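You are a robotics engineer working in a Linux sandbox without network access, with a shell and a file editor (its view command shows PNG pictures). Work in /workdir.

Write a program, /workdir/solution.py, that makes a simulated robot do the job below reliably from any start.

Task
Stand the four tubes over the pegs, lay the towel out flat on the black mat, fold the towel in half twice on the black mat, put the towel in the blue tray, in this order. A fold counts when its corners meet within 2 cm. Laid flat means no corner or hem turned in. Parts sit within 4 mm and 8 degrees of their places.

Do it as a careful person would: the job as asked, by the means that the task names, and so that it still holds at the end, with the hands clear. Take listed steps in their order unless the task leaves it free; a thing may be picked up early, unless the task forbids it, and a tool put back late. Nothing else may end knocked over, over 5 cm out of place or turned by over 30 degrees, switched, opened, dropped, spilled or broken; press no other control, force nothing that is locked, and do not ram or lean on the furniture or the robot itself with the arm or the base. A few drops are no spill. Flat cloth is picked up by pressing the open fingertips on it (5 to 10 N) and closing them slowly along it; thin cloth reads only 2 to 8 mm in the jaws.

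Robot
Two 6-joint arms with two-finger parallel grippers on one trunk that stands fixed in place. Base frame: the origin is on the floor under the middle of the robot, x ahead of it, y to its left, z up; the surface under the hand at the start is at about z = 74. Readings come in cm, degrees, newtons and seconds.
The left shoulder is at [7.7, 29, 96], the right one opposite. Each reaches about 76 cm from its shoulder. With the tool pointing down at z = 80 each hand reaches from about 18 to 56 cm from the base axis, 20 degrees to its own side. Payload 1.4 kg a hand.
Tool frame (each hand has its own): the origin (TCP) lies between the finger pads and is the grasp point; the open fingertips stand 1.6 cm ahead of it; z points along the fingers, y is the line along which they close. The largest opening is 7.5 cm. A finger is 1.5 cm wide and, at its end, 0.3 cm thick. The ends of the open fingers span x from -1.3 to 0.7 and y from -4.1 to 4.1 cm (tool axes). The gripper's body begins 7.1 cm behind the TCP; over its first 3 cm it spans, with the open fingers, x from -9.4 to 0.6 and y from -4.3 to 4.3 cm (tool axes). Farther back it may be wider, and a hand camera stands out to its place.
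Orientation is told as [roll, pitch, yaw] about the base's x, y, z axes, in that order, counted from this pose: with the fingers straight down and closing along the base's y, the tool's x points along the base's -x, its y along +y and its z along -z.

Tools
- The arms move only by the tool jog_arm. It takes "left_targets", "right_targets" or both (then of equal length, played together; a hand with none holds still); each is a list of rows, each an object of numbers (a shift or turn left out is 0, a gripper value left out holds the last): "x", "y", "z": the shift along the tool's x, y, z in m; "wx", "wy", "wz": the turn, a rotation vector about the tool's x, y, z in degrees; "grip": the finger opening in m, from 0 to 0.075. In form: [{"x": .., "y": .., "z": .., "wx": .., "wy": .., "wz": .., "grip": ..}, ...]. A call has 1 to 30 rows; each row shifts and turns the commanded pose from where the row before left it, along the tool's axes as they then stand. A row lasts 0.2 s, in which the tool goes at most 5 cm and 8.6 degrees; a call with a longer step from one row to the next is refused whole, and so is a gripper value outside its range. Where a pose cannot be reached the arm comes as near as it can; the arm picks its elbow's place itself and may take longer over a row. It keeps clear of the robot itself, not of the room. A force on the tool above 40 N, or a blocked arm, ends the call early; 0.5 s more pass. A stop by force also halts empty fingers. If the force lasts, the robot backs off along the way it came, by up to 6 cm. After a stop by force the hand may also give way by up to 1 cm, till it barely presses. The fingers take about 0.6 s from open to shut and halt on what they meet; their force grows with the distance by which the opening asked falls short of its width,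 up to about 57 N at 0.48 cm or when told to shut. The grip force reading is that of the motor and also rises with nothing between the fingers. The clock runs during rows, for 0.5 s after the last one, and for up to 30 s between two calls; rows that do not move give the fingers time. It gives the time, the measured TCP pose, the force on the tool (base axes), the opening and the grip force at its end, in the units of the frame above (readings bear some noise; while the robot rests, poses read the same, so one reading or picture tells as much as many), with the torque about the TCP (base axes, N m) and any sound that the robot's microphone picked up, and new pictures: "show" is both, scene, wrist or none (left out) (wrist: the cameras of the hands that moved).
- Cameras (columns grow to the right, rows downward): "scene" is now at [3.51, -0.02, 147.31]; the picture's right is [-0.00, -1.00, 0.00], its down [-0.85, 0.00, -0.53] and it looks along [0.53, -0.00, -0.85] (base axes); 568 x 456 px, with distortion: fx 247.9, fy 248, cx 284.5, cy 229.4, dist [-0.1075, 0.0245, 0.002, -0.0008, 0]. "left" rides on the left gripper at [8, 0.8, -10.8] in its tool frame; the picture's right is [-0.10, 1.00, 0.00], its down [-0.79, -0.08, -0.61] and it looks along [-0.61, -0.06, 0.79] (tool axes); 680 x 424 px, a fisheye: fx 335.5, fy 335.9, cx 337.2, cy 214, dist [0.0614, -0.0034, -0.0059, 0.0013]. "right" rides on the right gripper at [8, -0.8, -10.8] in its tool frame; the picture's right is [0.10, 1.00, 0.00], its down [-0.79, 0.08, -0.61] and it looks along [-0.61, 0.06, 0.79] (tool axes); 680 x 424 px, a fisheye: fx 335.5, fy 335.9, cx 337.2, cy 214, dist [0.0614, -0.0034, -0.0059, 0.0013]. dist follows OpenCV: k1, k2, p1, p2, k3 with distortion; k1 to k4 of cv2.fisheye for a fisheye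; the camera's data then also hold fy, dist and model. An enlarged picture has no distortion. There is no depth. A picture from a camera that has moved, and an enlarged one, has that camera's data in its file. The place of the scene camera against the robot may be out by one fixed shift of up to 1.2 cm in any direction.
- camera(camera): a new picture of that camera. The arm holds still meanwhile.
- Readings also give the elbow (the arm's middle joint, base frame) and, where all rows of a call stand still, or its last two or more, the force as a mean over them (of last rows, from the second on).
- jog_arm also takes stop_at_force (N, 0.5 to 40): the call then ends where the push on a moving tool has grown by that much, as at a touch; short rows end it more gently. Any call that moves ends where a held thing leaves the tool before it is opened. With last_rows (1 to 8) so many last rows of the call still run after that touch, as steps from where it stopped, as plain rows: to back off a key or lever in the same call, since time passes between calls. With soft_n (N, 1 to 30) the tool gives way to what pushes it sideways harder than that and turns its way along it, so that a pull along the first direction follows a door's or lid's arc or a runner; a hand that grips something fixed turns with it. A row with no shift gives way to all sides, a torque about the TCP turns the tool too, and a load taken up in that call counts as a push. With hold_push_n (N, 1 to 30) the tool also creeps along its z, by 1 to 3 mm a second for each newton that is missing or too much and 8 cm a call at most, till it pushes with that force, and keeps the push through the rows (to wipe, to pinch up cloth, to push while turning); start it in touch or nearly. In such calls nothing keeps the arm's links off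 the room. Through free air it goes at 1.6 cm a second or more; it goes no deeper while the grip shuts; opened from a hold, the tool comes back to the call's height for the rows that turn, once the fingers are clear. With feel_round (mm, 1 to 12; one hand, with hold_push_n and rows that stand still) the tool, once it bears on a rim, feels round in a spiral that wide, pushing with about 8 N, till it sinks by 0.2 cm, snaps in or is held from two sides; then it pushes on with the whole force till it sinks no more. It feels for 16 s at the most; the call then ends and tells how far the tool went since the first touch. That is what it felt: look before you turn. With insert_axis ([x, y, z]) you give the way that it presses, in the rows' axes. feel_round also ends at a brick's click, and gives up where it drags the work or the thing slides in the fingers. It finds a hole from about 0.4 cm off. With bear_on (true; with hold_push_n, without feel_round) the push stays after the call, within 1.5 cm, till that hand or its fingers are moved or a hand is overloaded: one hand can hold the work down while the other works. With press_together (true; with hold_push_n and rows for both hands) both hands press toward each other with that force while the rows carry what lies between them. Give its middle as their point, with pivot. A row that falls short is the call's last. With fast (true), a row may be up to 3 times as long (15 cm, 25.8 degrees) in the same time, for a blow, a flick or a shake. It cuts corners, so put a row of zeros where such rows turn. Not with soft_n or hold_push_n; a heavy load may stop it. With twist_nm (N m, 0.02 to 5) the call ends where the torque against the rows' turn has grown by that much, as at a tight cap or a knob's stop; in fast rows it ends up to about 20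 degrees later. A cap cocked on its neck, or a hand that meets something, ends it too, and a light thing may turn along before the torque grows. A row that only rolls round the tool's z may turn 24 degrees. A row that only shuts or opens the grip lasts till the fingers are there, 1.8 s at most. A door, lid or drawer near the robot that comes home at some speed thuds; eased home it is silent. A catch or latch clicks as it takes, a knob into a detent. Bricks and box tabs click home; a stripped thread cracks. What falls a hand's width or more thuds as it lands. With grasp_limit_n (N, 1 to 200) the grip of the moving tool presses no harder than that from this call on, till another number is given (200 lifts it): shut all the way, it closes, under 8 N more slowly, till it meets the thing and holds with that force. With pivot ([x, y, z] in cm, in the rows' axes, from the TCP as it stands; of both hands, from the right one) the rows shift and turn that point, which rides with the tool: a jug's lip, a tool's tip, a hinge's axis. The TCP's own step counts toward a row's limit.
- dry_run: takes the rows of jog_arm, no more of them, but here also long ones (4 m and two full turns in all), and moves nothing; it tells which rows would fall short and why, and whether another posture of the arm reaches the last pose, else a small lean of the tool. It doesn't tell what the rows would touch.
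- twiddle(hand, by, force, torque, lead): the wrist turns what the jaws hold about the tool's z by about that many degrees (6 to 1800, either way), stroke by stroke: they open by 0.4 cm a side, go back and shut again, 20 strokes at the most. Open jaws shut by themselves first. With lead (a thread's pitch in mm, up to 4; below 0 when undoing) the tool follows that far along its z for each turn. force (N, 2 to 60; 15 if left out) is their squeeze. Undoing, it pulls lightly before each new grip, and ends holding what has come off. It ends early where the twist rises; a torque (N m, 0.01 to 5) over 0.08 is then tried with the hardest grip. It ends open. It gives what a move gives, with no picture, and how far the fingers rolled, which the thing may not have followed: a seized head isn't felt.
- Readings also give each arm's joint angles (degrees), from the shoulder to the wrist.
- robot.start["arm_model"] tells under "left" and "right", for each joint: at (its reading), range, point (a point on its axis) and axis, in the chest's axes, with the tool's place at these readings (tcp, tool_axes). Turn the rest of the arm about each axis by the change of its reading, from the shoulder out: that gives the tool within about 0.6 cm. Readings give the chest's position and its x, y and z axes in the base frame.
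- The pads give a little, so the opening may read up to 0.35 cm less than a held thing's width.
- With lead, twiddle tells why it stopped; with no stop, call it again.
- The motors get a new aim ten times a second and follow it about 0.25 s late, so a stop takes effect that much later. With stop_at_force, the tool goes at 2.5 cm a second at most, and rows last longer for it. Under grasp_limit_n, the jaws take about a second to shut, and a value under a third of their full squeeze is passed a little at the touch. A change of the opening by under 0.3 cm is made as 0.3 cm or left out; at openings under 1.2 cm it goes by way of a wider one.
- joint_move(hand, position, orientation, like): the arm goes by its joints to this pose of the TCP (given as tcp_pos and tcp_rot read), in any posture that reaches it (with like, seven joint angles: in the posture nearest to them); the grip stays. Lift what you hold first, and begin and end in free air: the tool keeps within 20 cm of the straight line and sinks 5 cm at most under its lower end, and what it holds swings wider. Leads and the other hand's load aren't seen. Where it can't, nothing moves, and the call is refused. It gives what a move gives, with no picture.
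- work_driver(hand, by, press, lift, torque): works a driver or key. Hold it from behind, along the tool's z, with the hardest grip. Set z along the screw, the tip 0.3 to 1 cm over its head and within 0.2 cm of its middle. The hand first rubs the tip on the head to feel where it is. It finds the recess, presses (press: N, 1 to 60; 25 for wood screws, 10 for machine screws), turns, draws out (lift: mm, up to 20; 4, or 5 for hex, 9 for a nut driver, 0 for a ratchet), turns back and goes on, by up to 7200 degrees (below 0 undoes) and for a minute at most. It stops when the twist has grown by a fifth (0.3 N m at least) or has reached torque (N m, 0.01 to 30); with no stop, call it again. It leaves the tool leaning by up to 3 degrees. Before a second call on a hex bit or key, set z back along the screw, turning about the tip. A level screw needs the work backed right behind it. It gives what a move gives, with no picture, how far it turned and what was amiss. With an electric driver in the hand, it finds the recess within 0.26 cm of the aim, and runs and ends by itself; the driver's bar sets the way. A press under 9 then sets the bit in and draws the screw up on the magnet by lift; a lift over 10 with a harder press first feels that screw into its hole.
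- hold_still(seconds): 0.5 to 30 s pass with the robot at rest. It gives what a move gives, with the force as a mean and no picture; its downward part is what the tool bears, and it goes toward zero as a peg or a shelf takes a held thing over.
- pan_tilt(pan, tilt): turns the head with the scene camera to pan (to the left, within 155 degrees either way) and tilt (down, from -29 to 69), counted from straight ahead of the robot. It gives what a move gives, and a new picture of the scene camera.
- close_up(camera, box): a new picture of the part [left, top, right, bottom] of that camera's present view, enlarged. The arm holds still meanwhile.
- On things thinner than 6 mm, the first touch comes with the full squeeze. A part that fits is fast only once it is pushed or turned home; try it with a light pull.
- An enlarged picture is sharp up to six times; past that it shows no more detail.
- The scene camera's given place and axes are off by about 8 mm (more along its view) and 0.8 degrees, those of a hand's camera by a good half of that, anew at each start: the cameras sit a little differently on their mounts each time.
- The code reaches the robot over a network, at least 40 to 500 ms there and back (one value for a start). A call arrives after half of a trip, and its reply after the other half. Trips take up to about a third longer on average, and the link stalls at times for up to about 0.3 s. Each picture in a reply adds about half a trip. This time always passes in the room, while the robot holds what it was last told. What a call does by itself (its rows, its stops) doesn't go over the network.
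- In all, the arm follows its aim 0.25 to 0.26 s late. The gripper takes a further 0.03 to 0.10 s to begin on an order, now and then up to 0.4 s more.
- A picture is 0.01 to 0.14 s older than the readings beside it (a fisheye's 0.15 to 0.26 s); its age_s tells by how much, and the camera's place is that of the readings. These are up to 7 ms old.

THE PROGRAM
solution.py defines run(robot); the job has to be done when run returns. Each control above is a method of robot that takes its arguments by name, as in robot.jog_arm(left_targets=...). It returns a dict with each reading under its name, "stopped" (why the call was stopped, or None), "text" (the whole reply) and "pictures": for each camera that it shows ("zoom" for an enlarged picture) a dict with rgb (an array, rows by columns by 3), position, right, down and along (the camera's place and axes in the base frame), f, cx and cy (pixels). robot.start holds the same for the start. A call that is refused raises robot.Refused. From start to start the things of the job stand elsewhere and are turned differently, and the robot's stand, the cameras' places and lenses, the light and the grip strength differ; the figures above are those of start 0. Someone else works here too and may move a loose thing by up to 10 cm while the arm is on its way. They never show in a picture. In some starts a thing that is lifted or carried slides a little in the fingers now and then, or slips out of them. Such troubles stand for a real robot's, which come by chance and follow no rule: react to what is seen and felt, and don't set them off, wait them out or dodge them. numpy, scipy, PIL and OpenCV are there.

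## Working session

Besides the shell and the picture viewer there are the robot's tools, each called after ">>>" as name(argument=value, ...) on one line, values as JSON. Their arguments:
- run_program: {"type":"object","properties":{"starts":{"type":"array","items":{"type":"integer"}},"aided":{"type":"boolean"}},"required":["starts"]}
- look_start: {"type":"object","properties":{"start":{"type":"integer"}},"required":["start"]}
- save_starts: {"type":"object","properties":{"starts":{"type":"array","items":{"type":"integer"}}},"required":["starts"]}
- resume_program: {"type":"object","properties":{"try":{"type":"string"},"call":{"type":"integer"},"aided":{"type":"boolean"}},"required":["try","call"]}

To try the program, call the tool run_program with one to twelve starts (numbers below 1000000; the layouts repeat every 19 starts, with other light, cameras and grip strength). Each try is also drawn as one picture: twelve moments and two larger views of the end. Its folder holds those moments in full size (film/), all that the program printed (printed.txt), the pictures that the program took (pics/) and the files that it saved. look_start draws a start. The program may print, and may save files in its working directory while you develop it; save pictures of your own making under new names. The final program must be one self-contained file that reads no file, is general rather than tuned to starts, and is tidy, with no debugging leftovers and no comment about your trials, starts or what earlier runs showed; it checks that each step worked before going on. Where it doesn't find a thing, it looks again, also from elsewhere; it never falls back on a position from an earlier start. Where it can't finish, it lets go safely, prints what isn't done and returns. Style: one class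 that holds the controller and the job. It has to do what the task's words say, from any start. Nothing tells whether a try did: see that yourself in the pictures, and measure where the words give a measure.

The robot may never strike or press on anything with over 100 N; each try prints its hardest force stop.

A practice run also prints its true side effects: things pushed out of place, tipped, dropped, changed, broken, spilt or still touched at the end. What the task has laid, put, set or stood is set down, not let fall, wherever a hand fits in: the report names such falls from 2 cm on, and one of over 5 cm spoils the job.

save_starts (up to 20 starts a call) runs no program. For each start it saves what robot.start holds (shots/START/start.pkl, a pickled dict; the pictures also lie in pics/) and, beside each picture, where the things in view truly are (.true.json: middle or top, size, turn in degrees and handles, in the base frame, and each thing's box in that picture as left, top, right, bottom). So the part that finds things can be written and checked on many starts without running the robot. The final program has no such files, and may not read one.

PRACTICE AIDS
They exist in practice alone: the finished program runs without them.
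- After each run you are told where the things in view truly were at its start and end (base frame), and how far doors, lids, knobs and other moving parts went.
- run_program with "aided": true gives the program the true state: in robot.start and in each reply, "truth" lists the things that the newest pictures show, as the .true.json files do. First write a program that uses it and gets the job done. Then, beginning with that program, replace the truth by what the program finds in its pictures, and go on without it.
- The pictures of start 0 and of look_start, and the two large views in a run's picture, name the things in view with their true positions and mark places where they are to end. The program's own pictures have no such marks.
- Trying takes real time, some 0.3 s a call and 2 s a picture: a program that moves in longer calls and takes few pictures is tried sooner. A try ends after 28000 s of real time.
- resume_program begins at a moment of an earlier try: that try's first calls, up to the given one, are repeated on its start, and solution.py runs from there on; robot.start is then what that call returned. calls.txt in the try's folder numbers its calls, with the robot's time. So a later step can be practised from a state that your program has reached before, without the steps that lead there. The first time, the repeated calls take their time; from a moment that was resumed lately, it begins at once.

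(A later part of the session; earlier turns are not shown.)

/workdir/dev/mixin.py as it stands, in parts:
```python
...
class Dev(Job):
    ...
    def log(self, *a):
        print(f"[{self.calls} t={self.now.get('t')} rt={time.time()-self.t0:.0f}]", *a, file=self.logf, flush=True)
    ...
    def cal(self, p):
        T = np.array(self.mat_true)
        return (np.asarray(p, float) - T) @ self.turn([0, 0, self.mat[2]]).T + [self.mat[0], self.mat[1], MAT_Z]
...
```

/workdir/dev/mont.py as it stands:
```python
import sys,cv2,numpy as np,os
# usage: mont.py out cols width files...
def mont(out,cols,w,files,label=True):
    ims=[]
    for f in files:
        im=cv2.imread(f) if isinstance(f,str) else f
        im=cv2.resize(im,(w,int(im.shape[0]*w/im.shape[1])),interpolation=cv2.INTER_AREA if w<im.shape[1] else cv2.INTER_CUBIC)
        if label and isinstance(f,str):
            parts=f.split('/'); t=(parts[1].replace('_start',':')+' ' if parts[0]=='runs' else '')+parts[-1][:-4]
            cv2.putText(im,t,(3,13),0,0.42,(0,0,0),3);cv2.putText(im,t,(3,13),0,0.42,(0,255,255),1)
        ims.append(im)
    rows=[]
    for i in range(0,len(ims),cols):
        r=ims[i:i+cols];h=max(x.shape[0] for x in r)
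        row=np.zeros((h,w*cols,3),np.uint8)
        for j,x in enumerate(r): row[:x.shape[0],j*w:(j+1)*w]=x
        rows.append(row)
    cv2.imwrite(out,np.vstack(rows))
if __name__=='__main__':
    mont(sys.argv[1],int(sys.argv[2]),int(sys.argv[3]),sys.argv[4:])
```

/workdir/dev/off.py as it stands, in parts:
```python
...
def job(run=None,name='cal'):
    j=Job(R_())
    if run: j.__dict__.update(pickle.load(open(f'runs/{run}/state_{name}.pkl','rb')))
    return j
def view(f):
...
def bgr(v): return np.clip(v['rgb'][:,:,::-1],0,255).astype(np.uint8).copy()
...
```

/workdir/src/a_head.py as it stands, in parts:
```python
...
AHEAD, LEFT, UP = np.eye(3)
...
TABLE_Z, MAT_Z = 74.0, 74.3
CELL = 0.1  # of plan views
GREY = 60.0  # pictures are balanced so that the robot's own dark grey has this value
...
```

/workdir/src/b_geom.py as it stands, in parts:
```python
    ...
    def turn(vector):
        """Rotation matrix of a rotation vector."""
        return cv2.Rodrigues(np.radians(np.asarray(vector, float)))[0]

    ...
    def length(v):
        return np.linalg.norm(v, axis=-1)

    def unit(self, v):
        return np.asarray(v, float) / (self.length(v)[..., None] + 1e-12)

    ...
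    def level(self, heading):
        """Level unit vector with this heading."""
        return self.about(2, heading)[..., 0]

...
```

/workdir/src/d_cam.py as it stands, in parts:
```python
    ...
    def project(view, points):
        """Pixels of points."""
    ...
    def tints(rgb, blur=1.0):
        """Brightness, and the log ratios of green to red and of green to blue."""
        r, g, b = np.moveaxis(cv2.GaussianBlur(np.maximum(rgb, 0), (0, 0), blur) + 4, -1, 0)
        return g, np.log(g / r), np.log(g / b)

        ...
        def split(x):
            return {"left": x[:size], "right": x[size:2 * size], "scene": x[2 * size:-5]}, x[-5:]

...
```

View /workdir/pics/m.png

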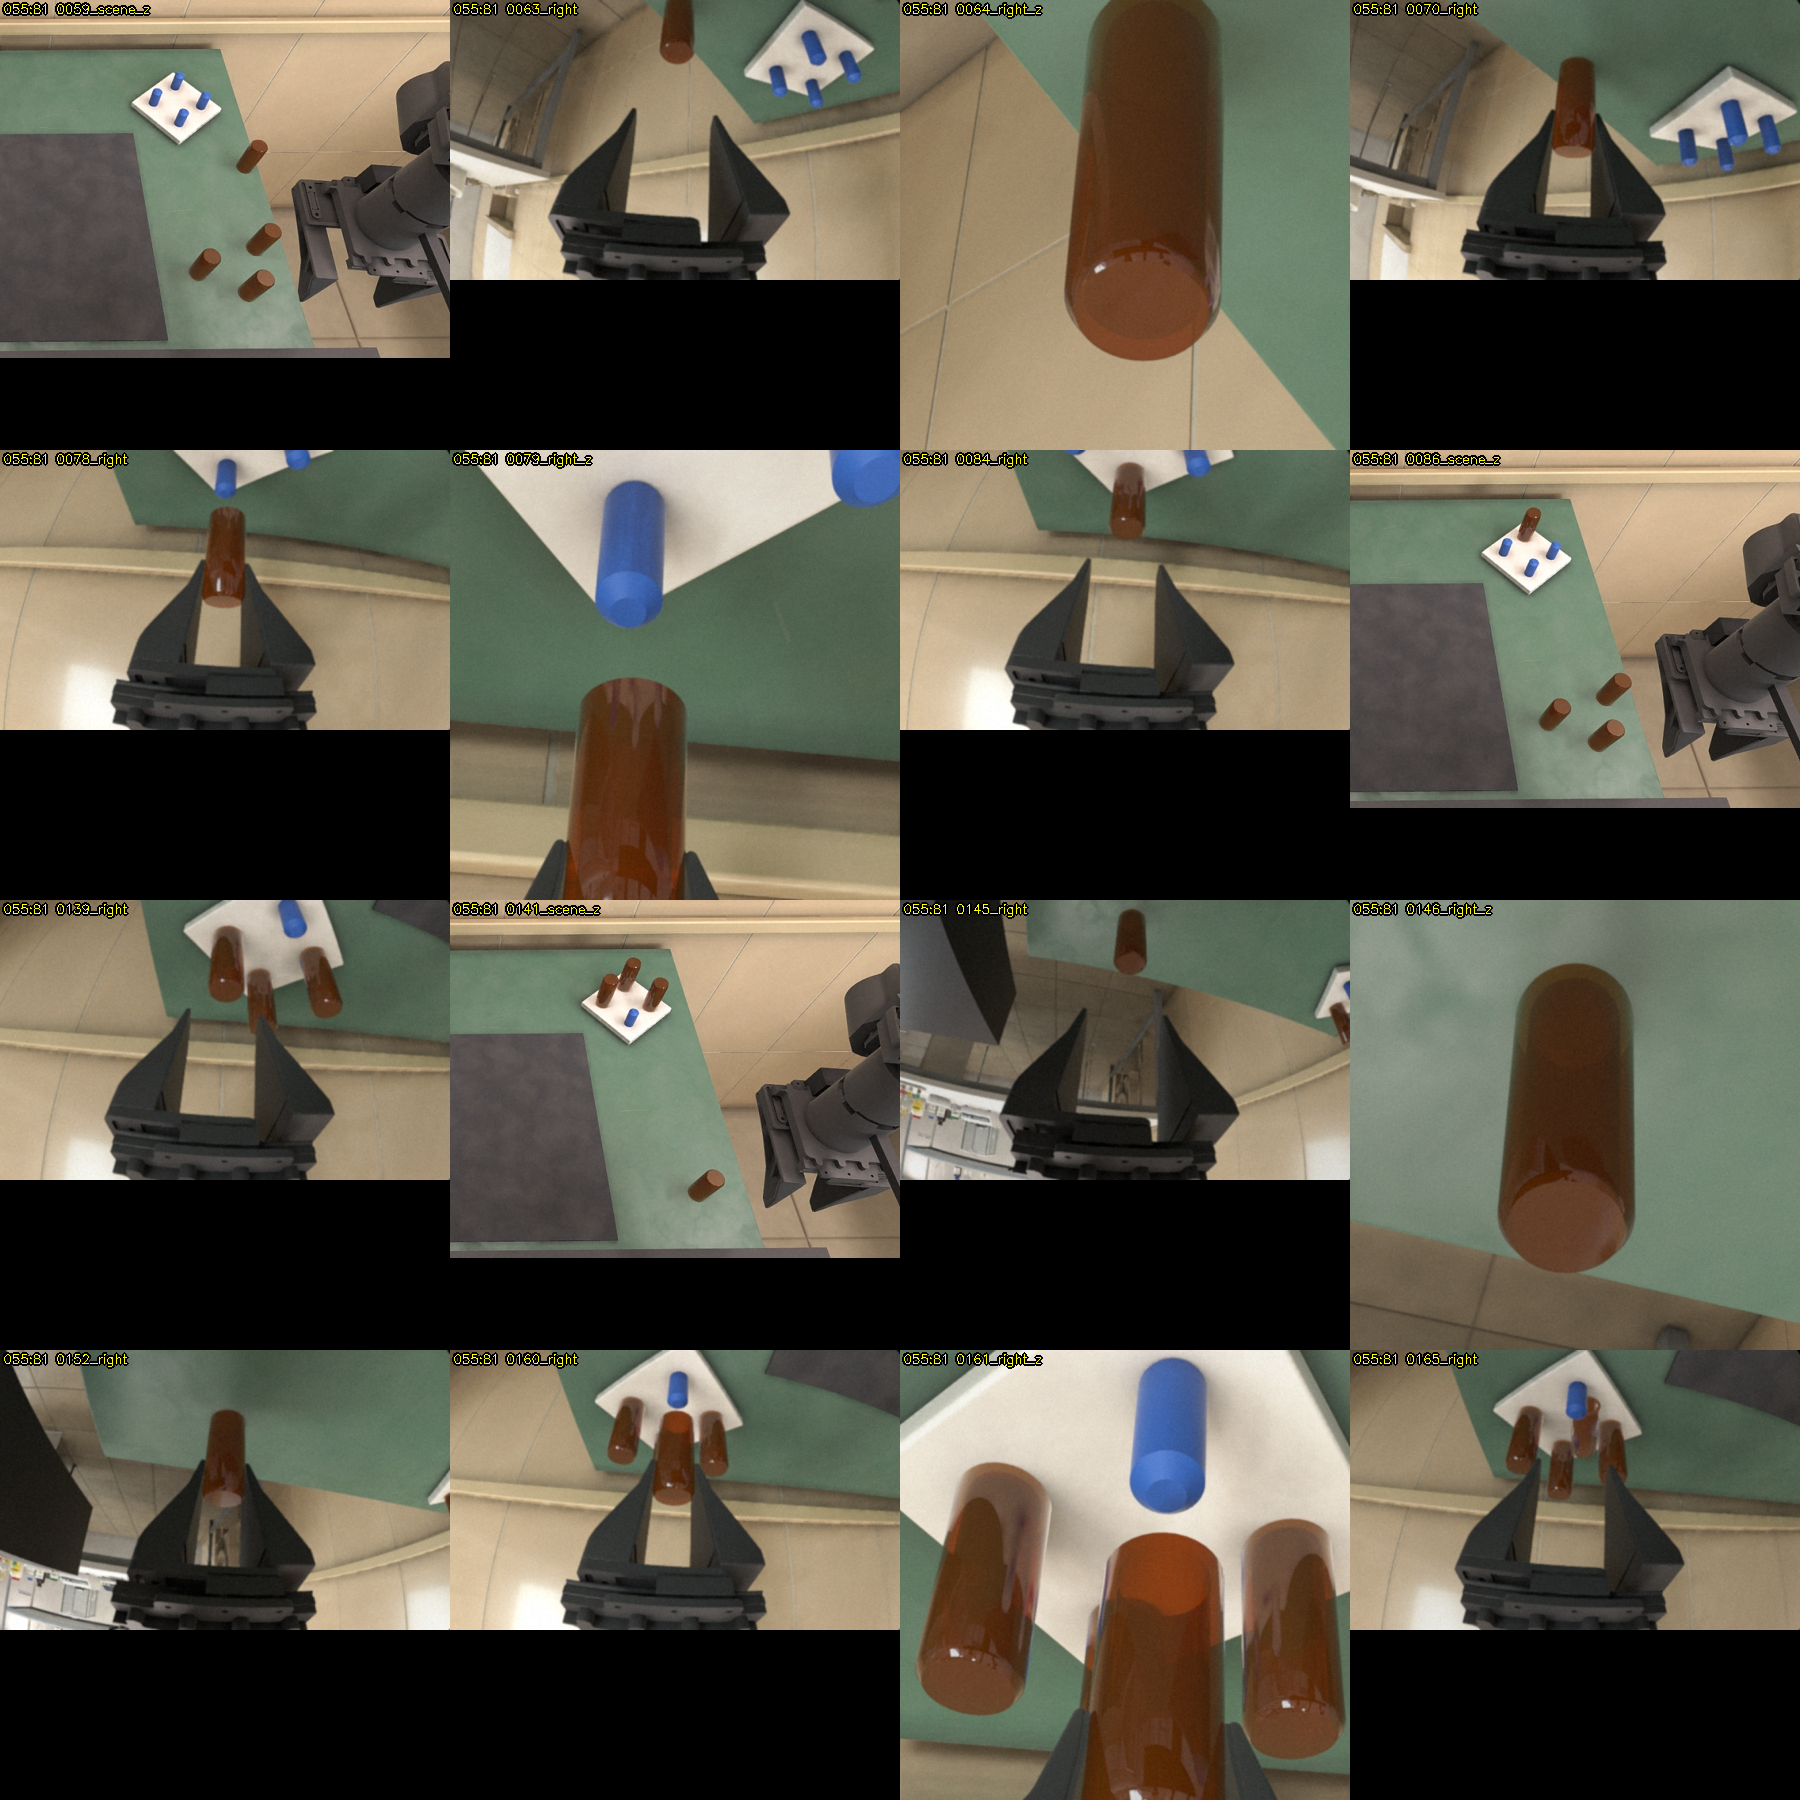

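```bash
cd /workdir; grep -hE "\] (in|low) right" runs/055*/log.txt | sed -E 's/.*\] (in|low) right.*err \[([^]]*)\].*/\1 \2/' | awk '{printf "%s%s ", ($1=="in"?"|":""), $4}'; echo; grep -E "up right|over right|in right|low right|TUBES" runs/055_start91/log.txt | sed -n 1,11p | cut -c1-200; python3 dev/mont.py pics/m.png 4 450 $(ls runs/055_start77/v/*right.png | awk -F/ '$4>"0058"' | sed -n '2,3p;6,7p') $(ls runs/055_start91/v/*right.png | awk -F/ '$4>"0058"' | sed -n '3,4p;6,7p')  $(ls runs/055_start78/v/*right.png | awk -F/ '$4>"0058"' | sed -n '1,4p')
```

```text
|0.06 0.58 |-0.23 0.39 |-0.73 0.5 |-0.76 0.64 |0.87 |0.07 0.49 |0.14 0.5 |0.21 0.52 |0.38 1.43 |0.34 0.68 |0.18 0.79 |0.5 |-1.05 0.42 |-0.03 0.56 |0.38 0.49 |1.08 |-0.16 0.39 |0.09 0.23 |-0.2 0.45 |-0.13 1.02 |0.27 0.59 |0.25 0.29 |-0.18 0.64 |-0.13 0.25 |0.04 0.44 |0.02 0.59 |-0.02 0.37 |0.16 0.7 |0.33 0.42 |0.25 0.56 |-0.48 0.47 |-0.58 0.69 |0.2 0.35 |0.07 0.51 |0. 0.29 |0.49 0.65 |0.52 |-1.12 0.5 |-0.77 0.5 |-0.49 0.43 
[60 t=98.0 rt=87] TUBES [([40.6, -32.8, 77.3], 0), ([29.9, -23.9, 77.3], 0), ([50.2, -39.1, 77.3], 0), ([53.4, -32.7, 77.3], 0)] [69.0, -32.3, 76.5]
[71 t=114.3 rt=102] up right tip [ 41.95 -32.5   86.27] err [-0.35  0.12 -0.19] z [ 0.76  0.01 -0.65] x [-0.65  0.   -0.76] F [ 0.2  1.  -5.1] w 2.65 g 12.7
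[77 t=123.2 rt=111] over right tip [ 74.72 -31.24  85.02] err [-0.02 -0.19  0.05] z [ 0.75 -0.13 -0.64] x [-0.63  0.11 -0.77] F [-19.6   0.4  -1.1] w 2.65 g 12.8
[80 t=126.6 rt=117] in right tip [ 74.74 -31.21  82.99] err [ 0.   -0.16  0.52] z [ 0.76 -0.13 -0.64] x [-0.63  0.12 -0.77] F [ 1.8 -0.1  2.9] w 2.65 g 13.3
[85 t=134.3 rt=127] TUBES [([73.1, -31.2, 78.7], 0), ([29.9, -23.9, 77.3], 0), ([50.2, -39.1, 77.3], 0), ([53.4, -32.7, 77.3], 0)] [69.0, -32.3, 76.5]
[96 t=151.9 rt=145] up right tip [ 54.53 -32.48  85.82] err [-0.36  0.05 -0.43] z [ 0.63  0.   -0.78] x [-0.78 -0.   -0.63] F [-0.5  0.1 -4.8] w 2.63 g 13.9
[102 t=160.7 rt=156] over right tip [ 72.12 -36.46  83.37] err [ 0.31 -0.09 -1.41] z [ 0.63 -0.11 -0.77] x [-0.75  0.14 -0.64] F [10.9 -1.3  0.3] w 2.63 g 13.1
[105 t=164.2 rt=162] in right tip [ 71.58 -36.45  81.14] err [-0.21 -0.08 -1.12] z [ 0.62 -0.11 -0.77] x [-0.76  0.14 -0.63] F [20.3 -1.8 -1.3] w 2.63 g 13.2
[106 t=166.2 rt=166] low right tip [ 71.93 -36.48  79.48] err [ 0.11 -0.11  0.5 ] z [ 0.64 -0.12 -0.76] x [-0.75  0.14 -0.65] F [9.9 0.2 7.4] w 2.63 g 13.7
[111 t=175.1 rt=175] TUBES [([73.0, -31.2, 78.7], 0), ([29.9, -23.9, 77.3], 0), ([50.2, -39.1, 77.3], 0), ([70.4, -36.4, 78.7], 0)] [69.0, -32.3, 76.5]
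[123 t=193.5 rt=193] up right tip [ 51.14 -39.04  85.9 ] err [-0.43  0.05 -0.27] z [ 0.55 -0.09 -0.83] x [-0.82  0.14 -0.56] F [ 0.1  0.3 -4.6] w 2.63 g 13.8
```

View /workdir/pics/m.png

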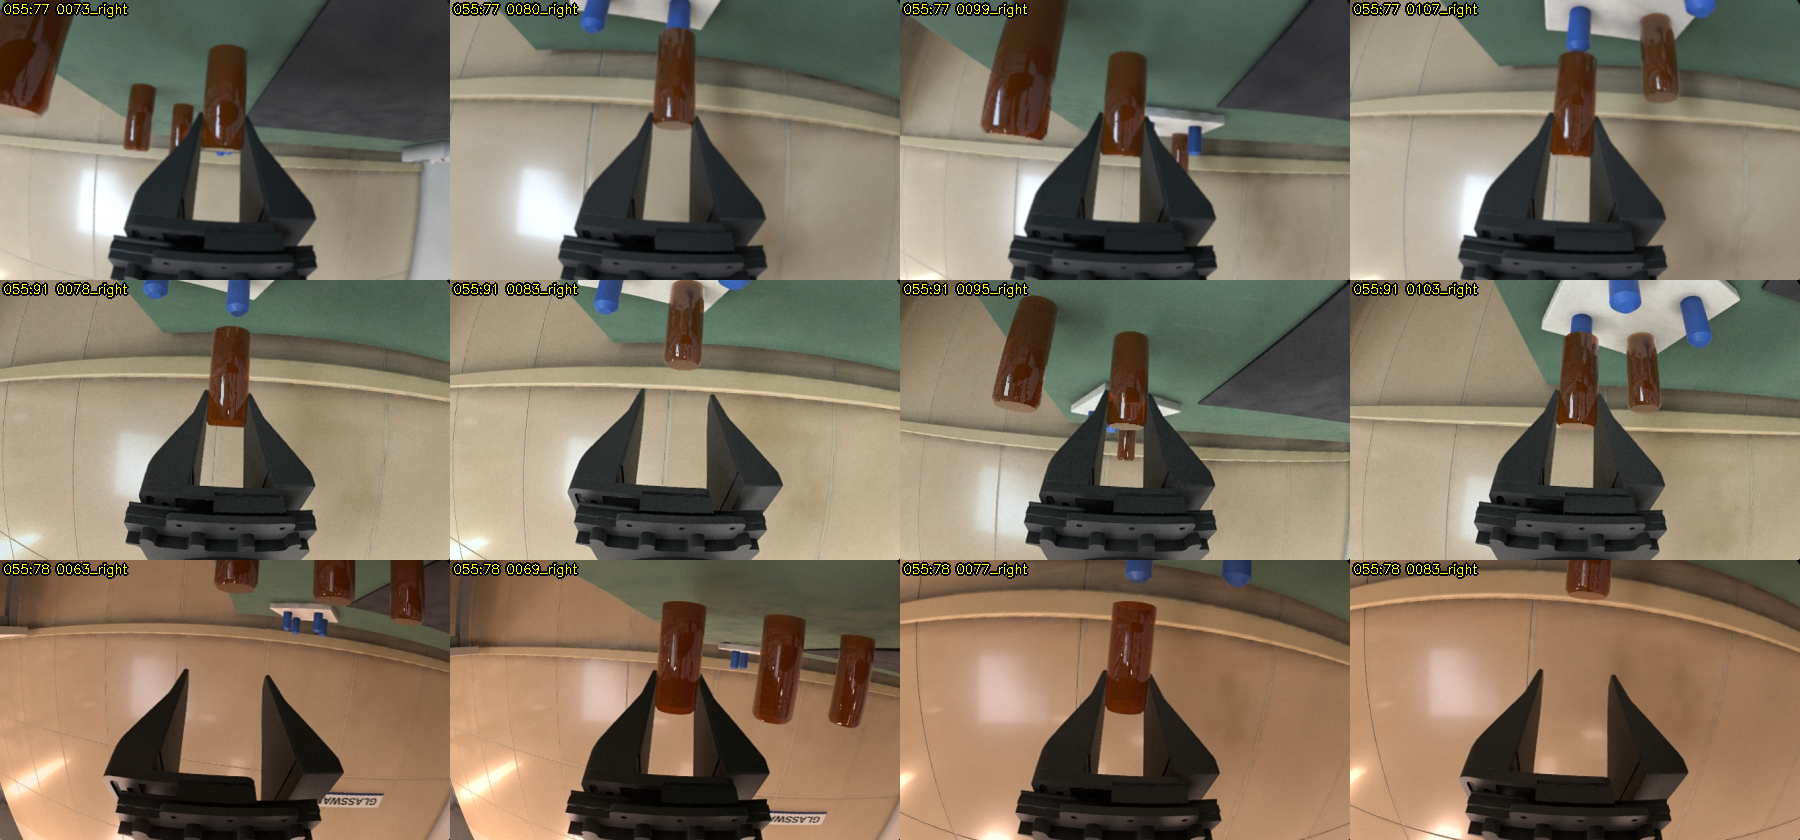

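```bash
cd /workdir; cat dev/off.py; cat > src/g_tubes_see.py <<'E'

    # ------------------------------------------------------------ seeing the tubes

    def hull(self, view, profile, foot, axis=UP):
        """Pixels on the rings (height, radius) of a round thing."""
        ring = self.level(np.arange(0, 360, 10)) @ Rotation.align_vectors([axis], [UP])[0].as_matrix().T
        return self.project(view, (foot + profile[:, :1, None] * axis + profile[:, 1:, None] * ring).reshape(-1, 3))

    def amber(self, view):
        """How much more amber than blue each pixel is."""
        _, over_red, over_blue = self.tints(view["rgb"])
        return over_blue - over_red

    def fit_round(self, view, shade, profile, foot, axis=UP, doubt=(0.8, 0.8, 0.8, 0.01, 0.01)):
        """Fit a round thing to the edges at which a shade falls off: its foot, its axis and how much of it was seen.

        doubt tells how far off its position and its two tilts may be.
        """
        square = Rotation.align_vectors([axis], [UP])[0].as_matrix()

        def placed(x):
            return foot + x[:3], square @ self.turn([*x[3:], 0]) @ UP

        per_cm, x = view["f"] / self.length(foot - view["place"][0]), np.zeros(5)
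        for reach in (1.2, 0.6, 0.25, 0.15):
            pixels = self.hull(view, profile, *placed(x))
            order = cv2.convexHull(pixels.astype(np.float32), returnPoints=False).ravel()
            sides = np.diff(pixels[np.r_[order, order[0]]], axis=0)
            way = np.r_[0, np.cumsum(self.length(sides))]
            side, part = np.divmod(np.interp(np.arange(100) / 100 * way[-1], way, np.arange(len(way))), 1)
            side = side.astype(int)
            out = self.unit(sides[side]) @ [[0, -1], [1, 0]]

            def rim(x):
                corners = self.hull(view, profile, *placed(x))[order]
                return corners[side] + part[:, None] * (np.roll(corners, -1, 0) - corners)[side]

            steps = np.arange(-reach, reach, 0.02) * per_cm
            lines = rim(x)[:, None] + steps[:, None] * out[:, None]
            values = ndimage.map_coordinates(shade, lines.T[::-1], order=1, cval=np.nan).T
            fall = np.nan_to_num(-ndimage.gaussian_filter1d(values, 2.5, order=1, mode="nearest"))
            edges, seen = lines[np.arange(100), fall.argmax(1)], fall.max(1) > 0.025

            def misses(x):
                miss = ((rim(x) - edges) * out).sum(1)[seen] / per_cm / (reach / 4)
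                return np.r_[miss / (1 + miss ** 2) ** 0.35, x / doubt]

            x = least_squares(misses, x, method="lm", ftol=1e-4).x
        return *placed(x), np.mean(seen & (np.abs(((rim(x) - edges) * out).sum(1)) < 0.1 * per_cm))
E
cat >> src/a_head.py <<'E'
E
python3 - <<'E'
s=open('/workdir/src/a_head.py').read()
s=s.replace('''CELL = 0.1''','''BASE_Z = 75.45  # of the drainer
TUBE = np.array([[0, 1.35], [6.3, 1.35], [6.5, 1.17]])  # rings: height, radius
PEG = np.array([[0, 0.9], [2.9, 0.9], [3.55, 0.4]])
PEG_SPACING = 6.0
CELL = 0.1''')
open('/workdir/src/a_head.py','w').write(s)
E
```

```text
import sys,glob,json,os,pickle; sys.path.insert(0,'/workdir/dev'); os.chdir('/workdir')
from mont import mont
exec(''.join(open(f).read() for f in sorted(glob.glob('src/*.py'))))
np.set_printoptions(precision=2, suppress=True, linewidth=200)
class R_: start={}
def job(run=None,name='cal'):
    j=Job(R_())
    if run: j.__dict__.update(pickle.load(open(f'runs/{run}/state_{name}.pkl','rb')))
    return j
def view(f):
    f=f[:-4] if f.endswith(('.png','.pkl')) else f
    v=pickle.load(open(f+'.pkl','rb')); v['rgb']=cv2.imread(f+'.png')[:,:,::-1].copy(); v['name']=f
    if 'gain' not in v:
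        o=sorted(glob.glob(os.path.dirname(f)+'/*_'+v['camera']+'.png'))
        if o:
            w=pickle.load(open(o[0][:-4]+'.pkl','rb')); w['rgb']=cv2.imread(o[0])[:,:,::-1]; v['gain']=GREY/job().own_grey(w)
        else: v['gain']=GREY/np.median(v['rgb'][v['rgb'].max(-1)<110],0)
    v['rgb']=(v['rgb']*v['gain']).astype(np.float32); return v
def truth(i):
    d={}
    for c in ['scene','left','right']:
        for o in json.load(open(f'/workdir/shots/{i%19}/pics/000_{c}.true.json'))['things']:
            o=dict(o);o.pop('box',None); d[json.dumps(o)]=o
    T={}
    for o in d.values(): T.setdefault(o['name'],[]).append(o)
    return T
def bgr(v): return np.clip(v['rgb'][:,:,::-1],0,255).astype(np.uint8).copy()
def draw_plan(plan,corners=(),true=None,text=''):
    im=bgr(plan)[::-1,::-1].copy(); H,W=im.shape[:2]; P=lambda p: ip((W-1-(p[1]-plan['grid'][0,0,1])/CELL,H-1-(p[0]-plan['grid'][0,0,0])/CELL))
    cv2.drawContours(im,cv2.findContours(plan['cloth'][::-1,::-1].astype(np.uint8),cv2.RETR_LIST,cv2.CHAIN_APPROX_NONE)[0],-1,(0,160,0),1)
    for p in ([] if true is None else true): cv2.circle(im,P(p),4,(255,0,0),1)
    for c in corners:
        cv2.line(im,P(c['tip']),P(c['tip']+5*c['edges'][0]),(0,255,255),2); cv2.line(im,P(c['tip']),P(c['tip']+2.5*c['edges'][1]),(255,255,0),2)
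        cv2.putText(im,f"{c['doubt']:.1f}/{c['missing']:.1f}",tuple(np.add(P(c['tip']),(-30,-6)).tolist()),0,0.5,(255,0,255),1)
    cv2.putText(im,text,(3,14),0,0.5,(0,255,255),1); return im
def ip(p): return tuple(int(round(float(x))) for x in p)
```

```bash
cd /workdir; cat > dev/t21.py <<'E'
exec(open('/workdir/dev/off.py').read())
import re,time
def paint(j,im,v,prof,f,a,col): cv2.polylines(im,[(cv2.convexHull(j.hull(v,prof,f,a).astype(np.float32))*8).astype(np.int32)],True,col,1,cv2.LINE_AA,3)
if len(sys.argv)>1: TUBE[:,1]+=float(sys.argv[1]); PEG[:2,1]+=float(sys.argv[2])
ims=[]; E=[]; P=[]
for r in sorted(glob.glob('runs/055*')):
    j=job(r[5:]); log=open(r+'/log.txt').read(); T=np.array(j.mat_true); cal=lambda p:(np.asarray(p,float)-T)@j.turn([0,0,j.mat[2]]).T+[*j.mat[:2],MAT_Z]
    plans=re.findall(r'PLAN \[([^]]*)\] \[([^]]*)\] \S+ (\S+)',log); overs=re.findall(r'\[(\d+) .*SAVED over',log)
    for (t,p,lean),n in zip(plans,overs):
        v=view(f'{r}/v/{int(n):04d}_right_z'); w=view(f'{r}/v/{int(n)-1:04d}_right'); peg=np.r_[np.array(p.split(),float)[:2],BASE_Z]
        hp=v['hands']['right'][0]; t0=time.time(); sh=j.amber(v)
        f,a,s=j.fit_round(v,np.clip(sh,0,1.3),TUBE,hp-5.2*UP,doubt=(.5,.5,1,3,3)); g,b,u=j.fit_round(v,np.clip(-sh,-0.2,1),PEG,peg)
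        held=[x for x in w['truth'] if 'tube' in x['name'] and x['centre'][2]>81]
        e=(f+3.25*a-g)-(cal(held[0]['centre'])-peg) if held else np.full(3,np.nan); d=j.unit(peg+2*UP-v['place'][0]); E.append([*e,e@d,s,u]); P.append([(g-peg)@d,(f+3.25*a-cal(held[0]['centre']))@d if held else 0])
        if len(sys.argv)==1: print(r[-2:],lean,e,'seen',s,u,'tilt',round(np.degrees(np.arccos(a[2]))),held and held[0]['tilt'],round(time.time()-t0,1))
        im=bgr(v); paint(j,im,v,TUBE,f,a,(0,255,255)); paint(j,im,v,PEG,g,b,(0,255,0)); ims.append(im)
print(np.nanmean(E,0),np.nanstd(E,0),np.mean(P,0)); mont('pics/m.png',5,360,ims[:15])
E
python3 dev/t21.py | awk 'NR<=16||NR>40'
```

```text
76 40 [ 0.37  0.03 -0.34] seen 0.46 0.73 tilt 1 2 0.1
76 40 [-0.26 -0.07  1.02] seen 0.92 0.82 tilt 1 1 0.1
76 25 [ 1.17 -0.09 -0.84] seen 0.56 1.0 tilt 2 4 0.1
76 25 [-0.09 -0.12  0.6 ] seen 0.75 0.87 tilt 2 0 0.1
77 45 [-0.6   0.03  2.17] seen 0.65 0.72 tilt 3 3 0.1
77 45 [-0.74  0.1   0.67] seen 0.76 0.85 tilt 1 1 0.1
77 35 [-0.39  0.12  0.55] seen 0.86 0.84 tilt 6 1 0.1
77 30 [ 0.38  0.13 -0.54] seen 0.8 0.82 tilt 5 1 0.1
78 65 [-0.17  0.06  0.03] seen 0.85 0.78 tilt 1 1 0.1
78 60 [-0.12 -0.01 -0.15] seen 0.46 0.32 tilt 2 0 0.1
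78 50 [-0.25 -0.05  0.14] seen 0.83 0.83 tilt 3 1 0.1
78 45 [-0.09 -0.05 -0.03] seen 0.81 0.83 tilt 3 0 0.1
81 30 [ 0.73 -0.02 -0.7 ] seen 0.7 0.85 tilt 2 1 0.1
81 25 [ 0.47 -0.03 -0.65] seen 0.78 1.0 tilt 4 0 0.1
81 25 [ 0.56  0.04 -0.91] seen 0.74 1.0 tilt 5 1 0.1
81 25 [ 0.45  0.07 -0.73] seen 0.72 0.99 tilt 8 3 0.1
[-0.03  0.02  0.18 -0.16  0.72  0.81] [0.51 0.11 0.75 0.87 0.13 0.16] [1.05 0.84]
```

View /workdir/pics/m.png

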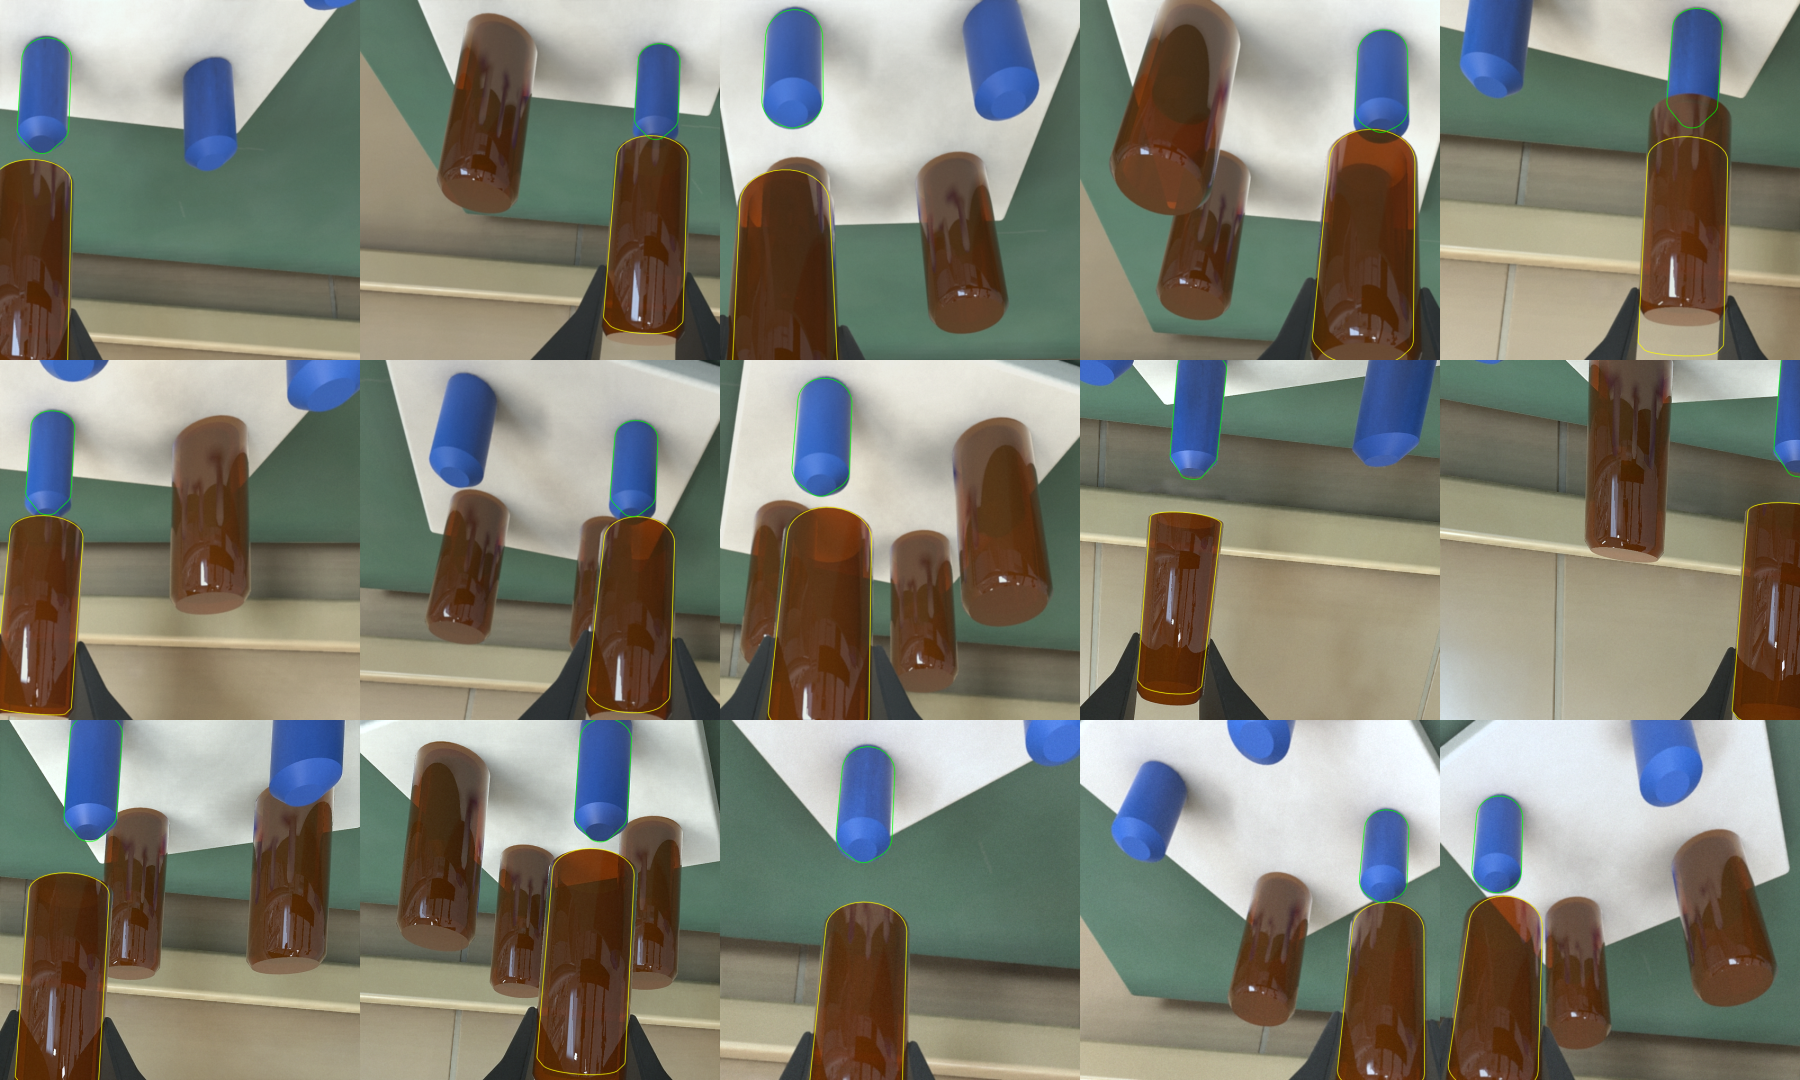

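```bash
cd /workdir; python3 - <<'E'
s=open('src/g_tubes_see.py').read()
a=s.index("            values = ndimage.map"); b=s.index("            edges, seen =")
s=s[:a]+'''            values = [ndimage.map_coordinates(image, lines.T[::-1], order=1, cval=np.nan).T for image in (shade, *colours)]
            fall, *changes = np.nan_to_num(-ndimage.gaussian_filter1d(values, 1.5, order=1, mode="nearest"))
            if reach < 0.5:
                fall = np.linalg.norm(changes, axis=0) * np.linspace(0.7, 1.3, len(steps))
'''+s[b:]
s=s.replace("        for reach in (1.2, 0.6, 0.25, 0.15):","        colours = np.sqrt(np.moveaxis(cv2.GaussianBlur(view[\"rgb\"], (0, 0), 1), -1, 0) / GREY)\n        for reach in (1.2, 0.6, 0.3, 0.15, 0.1):").replace("< 0.1 * per_cm","< 0.04 * per_cm")
open('src/g_tubes_see.py','w').write(s)
E
cat > dev/t22.py <<'E'
exec(open('/workdir/dev/off.py').read())
import re,time
def paint(j,im,v,prof,f,a,col): cv2.polylines(im,[(cv2.convexHull(j.hull(v,prof,f,a).astype(np.float32))*8).astype(np.int32)],True,col,1,cv2.LINE_AA,3)
C=[]
for r in sorted(glob.glob('runs/055*')):
    j=job(r[5:]); log=open(r+'/log.txt').read(); T=np.array(j.mat_true); cal=lambda p:(np.asarray(p,float)-T)@j.turn([0,0,j.mat[2]]).T+[*j.mat[:2],MAT_Z]
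    plans=re.findall(r'PLAN \[([^]]*)\] \[([^]]*)\] \S+ (\S+)',log); overs=re.findall(r'\[(\d+) .*SAVED over',log)
    for (t,p,lean),n in zip(plans,overs):
        v=view(f'{r}/v/{int(n):04d}_right_z'); w=view(f'{r}/v/{int(n)-1:04d}_right'); peg=np.r_[np.array(p.split(),float)[:2],BASE_Z]
        held=[x for x in w['truth'] if 'tube' in x['name'] and x['centre'][2]>81]
        if held: C.append((r[-2:],lean,v,w,peg,cal(held[0]['centre']),j.amber(v)))
if __name__=='__main__':
  for r,h,t in itertools.product((0.77,0.8,0.83),(2.95,3.05),(0.4,)):
    prof=np.array([[0,r],[h,r],[3.55,t]]); R=[j.fit_round(c[2],np.clip(-c[6],-0.2,1),prof,c[4]) for c in C[::2]]
    print(r,h,t,np.mean([x[2] for x in R]).round(3),np.mean([(x[0]-c[4])@j.unit(c[4]+2*UP-c[2]['place'][0]) for x,c in zip(R,C[::2])]).round(2))
  for r,h,t in itertools.product((1.3,1.33,1.36),(6.2,6.35),(1.15,)):
    prof=np.array([[0,r],[h,r],[6.55,t]]); R=[j.fit_round(c[2],np.clip(c[6],0,1.3),prof,c[5]-3.25*UP,doubt=(.5,.5,1,2,2)) for c in C[::2]]
    print(r,h,t,np.mean([x[2] for x in R]).round(3),np.mean([(x[0]+3.25*x[1]-c[5])@j.unit(c[5]-c[2]['place'][0]) for x,c in zip(R,C[::2])]).round(2))
E
python3 dev/t22.py
```

```text
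0.77 2.95 0.4 0.804 -1.71
0.77 3.05 0.4 0.804 -1.6
0.8 2.95 0.4 0.814 -1.21
0.8 3.05 0.4 0.856 -1.1
0.83 2.95 0.4 0.787 -0.68
0.83 3.05 0.4 0.864 -0.63
1.3 6.2 1.15 0.648 0.06
1.3 6.35 1.15 0.65 0.03
1.33 6.2 1.15 0.686 0.16
1.33 6.35 1.15 0.668 0.19
1.36 6.2 1.15 0.683 0.49
1.36 6.35 1.15 0.684 0.34
```

```bash
cd /workdir; cat > dev/t23.py <<'E'
__name__='x'; exec(open('/workdir/dev/t22.py').read())
for r,h,t,H in [(0.85,3.05,0.4,3.55),(0.85,3.05,0.45,3.55),(0.85,3.0,0.4,3.5),(0.85,3.1,0.4,3.6),(0.85,3.1,0.35,3.6),(0.85,3.15,0.45,3.55)]:
    prof=np.array([[0,r],[h,r],[H,t]]); R=[j.fit_round(c[2],np.clip(-c[6],-0.2,1),prof,c[4]) for c in C]
    d=[(x[0]-c[4])@j.unit(c[4]+2*UP-c[2]['place'][0]) for x,c in zip(R,C)]; print(r,h,t,H,np.mean([x[2] for x in R]).round(3),np.mean(d).round(2),np.std(d).round(2))
PEG=np.array([[0,.85],[3.05,.85],[3.55,.4]]); G=[j.fit_round(c[2],np.clip(-c[6],-0.2,1),PEG,c[4])[0] for c in C]
for r,L,tilt in [(1.33,6.5,2),(1.33,6.6,2),(1.35,6.5,2),(1.33,6.5,0.5),(1.3,6.5,0.5)]:
    prof=np.array([[0,r],[L-0.25,r],[L,r-0.2]]); E=[]; ims=[]
    for c,g in zip(C,G):
        f,a,s=max((j.fit_round(c[2],np.clip(c[6],0,1.3),prof,c[2]['hands']['right'][0]-(5.2+d)*UP,doubt=(.5,.5,1,tilt,tilt)) for d in (0,1.2)),key=lambda x:x[2])
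        e=f+3.25*a-g-c[5]+c[4]; E.append([*e,s]); im=bgr(c[2]); paint(j,im,c[2],prof,f,a,(0,255,255)); paint(j,im,c[2],PEG,g,UP,(0,255,0)); ims.append(im)
    E=np.array(E); print(r,L,tilt,E.mean(0),E.std(0),np.abs(E[:,0]).max().round(2))
k=np.argsort(-np.abs(E[:,0]))[:8]; print(E[k]); mont('pics/m.png',4,420,[ims[i] for i in k])
E
python3 dev/t23.py
```

```text
0.85 3.05 0.4 3.55 0.852 -0.28 0.47
0.85 3.05 0.45 3.55 0.836 -0.24 0.43
0.85 3.0 0.4 3.5 0.798 -0.31 0.52
0.85 3.1 0.4 3.6 0.874 -0.17 0.39
0.85 3.1 0.35 3.6 0.875 -0.2 0.36
0.85 3.15 0.45 3.55 0.892 -0.12 0.31
1.33 6.5 2 [ 0.21  0.01 -0.46  0.67] [0.49 0.13 0.64 0.12] 1.8
1.33 6.6 2 [ 0.25  0.   -0.37  0.69] [0.55 0.13 0.61 0.13] 1.96
1.35 6.5 2 [ 0.32  0.04 -0.56  0.69] [0.41 0.12 0.68 0.12] 1.82
1.33 6.5 0.5 [ 0.26 -0.01 -0.37  0.68] [0.52 0.14 0.52 0.12] 1.78
1.3 6.5 0.5 [ 0.02 -0.02 -0.21  0.67] [0.55 0.16 0.64 0.12] 1.63
[[ 1.63  0.36 -1.4   0.52]
 [ 1.58 -0.25 -1.85  0.54]
 [ 1.58 -0.24 -1.85  0.61]
 [ 1.01  0.03 -1.36  0.69]
 [-0.81 -0.17  0.23  0.45]
 [ 0.7   0.02 -0.62  0.64]
 [ 0.5   0.02 -0.74  0.7 ]
 [-0.46 -0.09  0.22  0.71]]
```

View /workdir/pics/m.png

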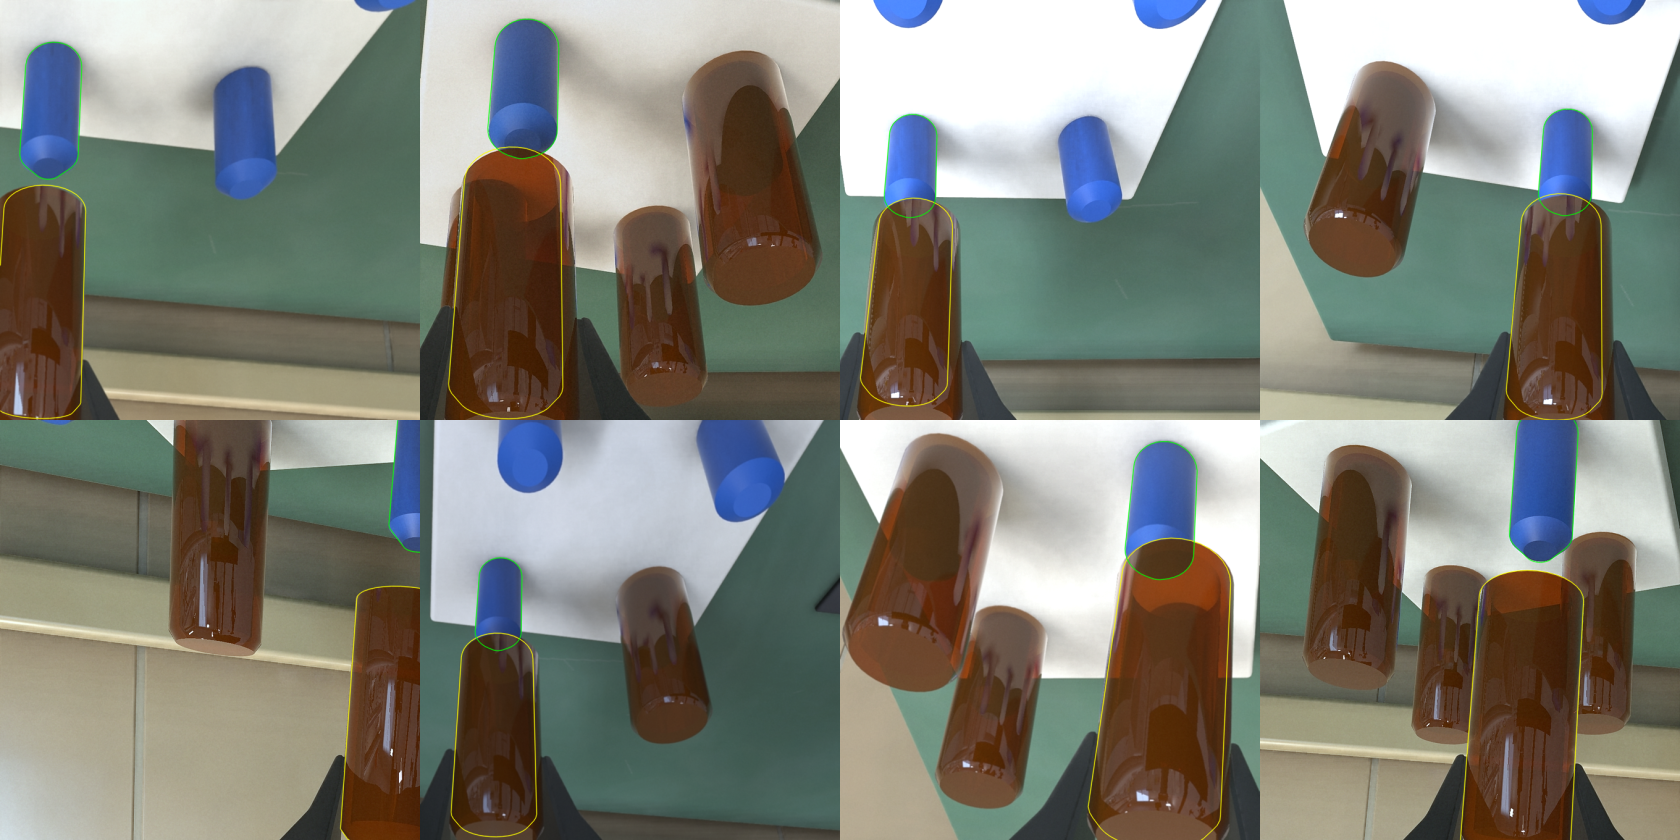

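```bash
cd /workdir; sed -i 's|return np.r_\[miss / (1 + miss \*\* 2) \*\* 0.35, x / doubt\]|return np.r_[WW * miss / (1 + miss ** 2) ** 0.35, x / doubt]|' src/g_tubes_see.py; cat > dev/t23.py <<'E'
__name__='x'; exec(open('/workdir/dev/t22.py').read())
WW=1
for r,h,t,H in [(0.85,3.15,0.45,3.55),(0.85,3.2,0.45,3.6),(0.85,3.15,0.4,3.6),(0.85,3.2,0.5,3.55)]:
    prof=np.array([[0,r],[h,r],[H,t]]); R=[j.fit_round(c[2],np.clip(-c[6],-0.2,1),prof,c[4]) for c in C]
    d=[(x[0]-c[4])@j.unit(c[4]+2*UP-c[2]['place'][0]) for x,c in zip(R,C)]; print(r,h,t,H,np.mean([x[2] for x in R]).round(3),np.mean(d).round(2),np.std(d).round(2))
PEG=np.array([[0,.85],[3.15,.85],[3.57,.45]])
for WW,r,L,tilt in [(0.1,1.35,6.5,2),(0.2,1.35,6.5,2),(0.4,1.35,6.5,2),(0.2,1.33,6.5,2),(0.2,1.37,6.5,2),(0.2,1.35,6.55,1)]:
    G=[j.fit_round(c[2],np.clip(-c[6],-0.2,1),PEG,c[4],doubt=(1,1,1,.01,.01))[0] for c in C]
    prof=np.array([[0,r],[L-0.25,r],[L,r-0.2]]); E=[]; ims=[]
    for c,g in zip(C,G):
        f,a,s=max((j.fit_round(c[2],np.clip(c[6],0,1.3),prof,c[2]['hands']['right'][0]-(5.2+d)*UP,doubt=(.3,.3,1,tilt,tilt)) for d in (0,1.2)),key=lambda x:x[2])
        e=f+3.25*a-g-c[5]+c[4]; E.append([*e,s]); im=bgr(c[2]); paint(j,im,c[2],prof,f,a,(0,255,255)); paint(j,im,c[2],PEG,g,UP,(0,255,0)); ims.append(im)
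    E=np.array(E); print(WW,r,L,tilt,E.mean(0),E.std(0),np.sort(np.abs(E[:,0]))[-3:].round(2))
k=np.argsort(-np.abs(E[:,0]))[:4]; print(E[k]); mont('pics/m.png',4,420,[ims[i] for i in k])
E
python3 dev/t23.py
```

```text
0.85 3.15 0.45 3.55 0.892 -0.12 0.31
0.85 3.2 0.45 3.6 0.895 -0.02 0.29
0.85 3.15 0.4 3.6 0.891 -0.1 0.36
0.85 3.2 0.5 3.55 0.895 -0.02 0.29
0.1 1.35 6.5 2 [-0.07  0.02 -0.03  0.55] [0.23 0.06 0.35 0.14] [0.47 0.48 0.53]
0.2 1.35 6.5 2 [-0.    0.02  0.03  0.64] [0.19 0.05 0.18 0.12] [0.39 0.46 0.57]
0.4 1.35 6.5 2 [ 0.07  0.03 -0.03  0.67] [0.18 0.05 0.15 0.11] [0.42 0.46 0.62]
0.2 1.33 6.5 2 [-0.07  0.03  0.07  0.66] [0.14 0.05 0.15 0.13] [0.3  0.31 0.49]
0.2 1.37 6.5 2 [ 0.06  0.03 -0.01  0.6 ] [0.22 0.06 0.2  0.12] [0.51 0.51 0.53]
0.2 1.35 6.55 1 [-0.01  0.02  0.03  0.63] [0.19 0.05 0.2  0.12] [0.41 0.52 0.62]
[[-0.62 -0.13  0.39  0.66]
 [-0.52 -0.08  0.67  0.44]
 [-0.41 -0.    0.41  0.57]
 [ 0.29 -0.04  0.25  0.51]]
```

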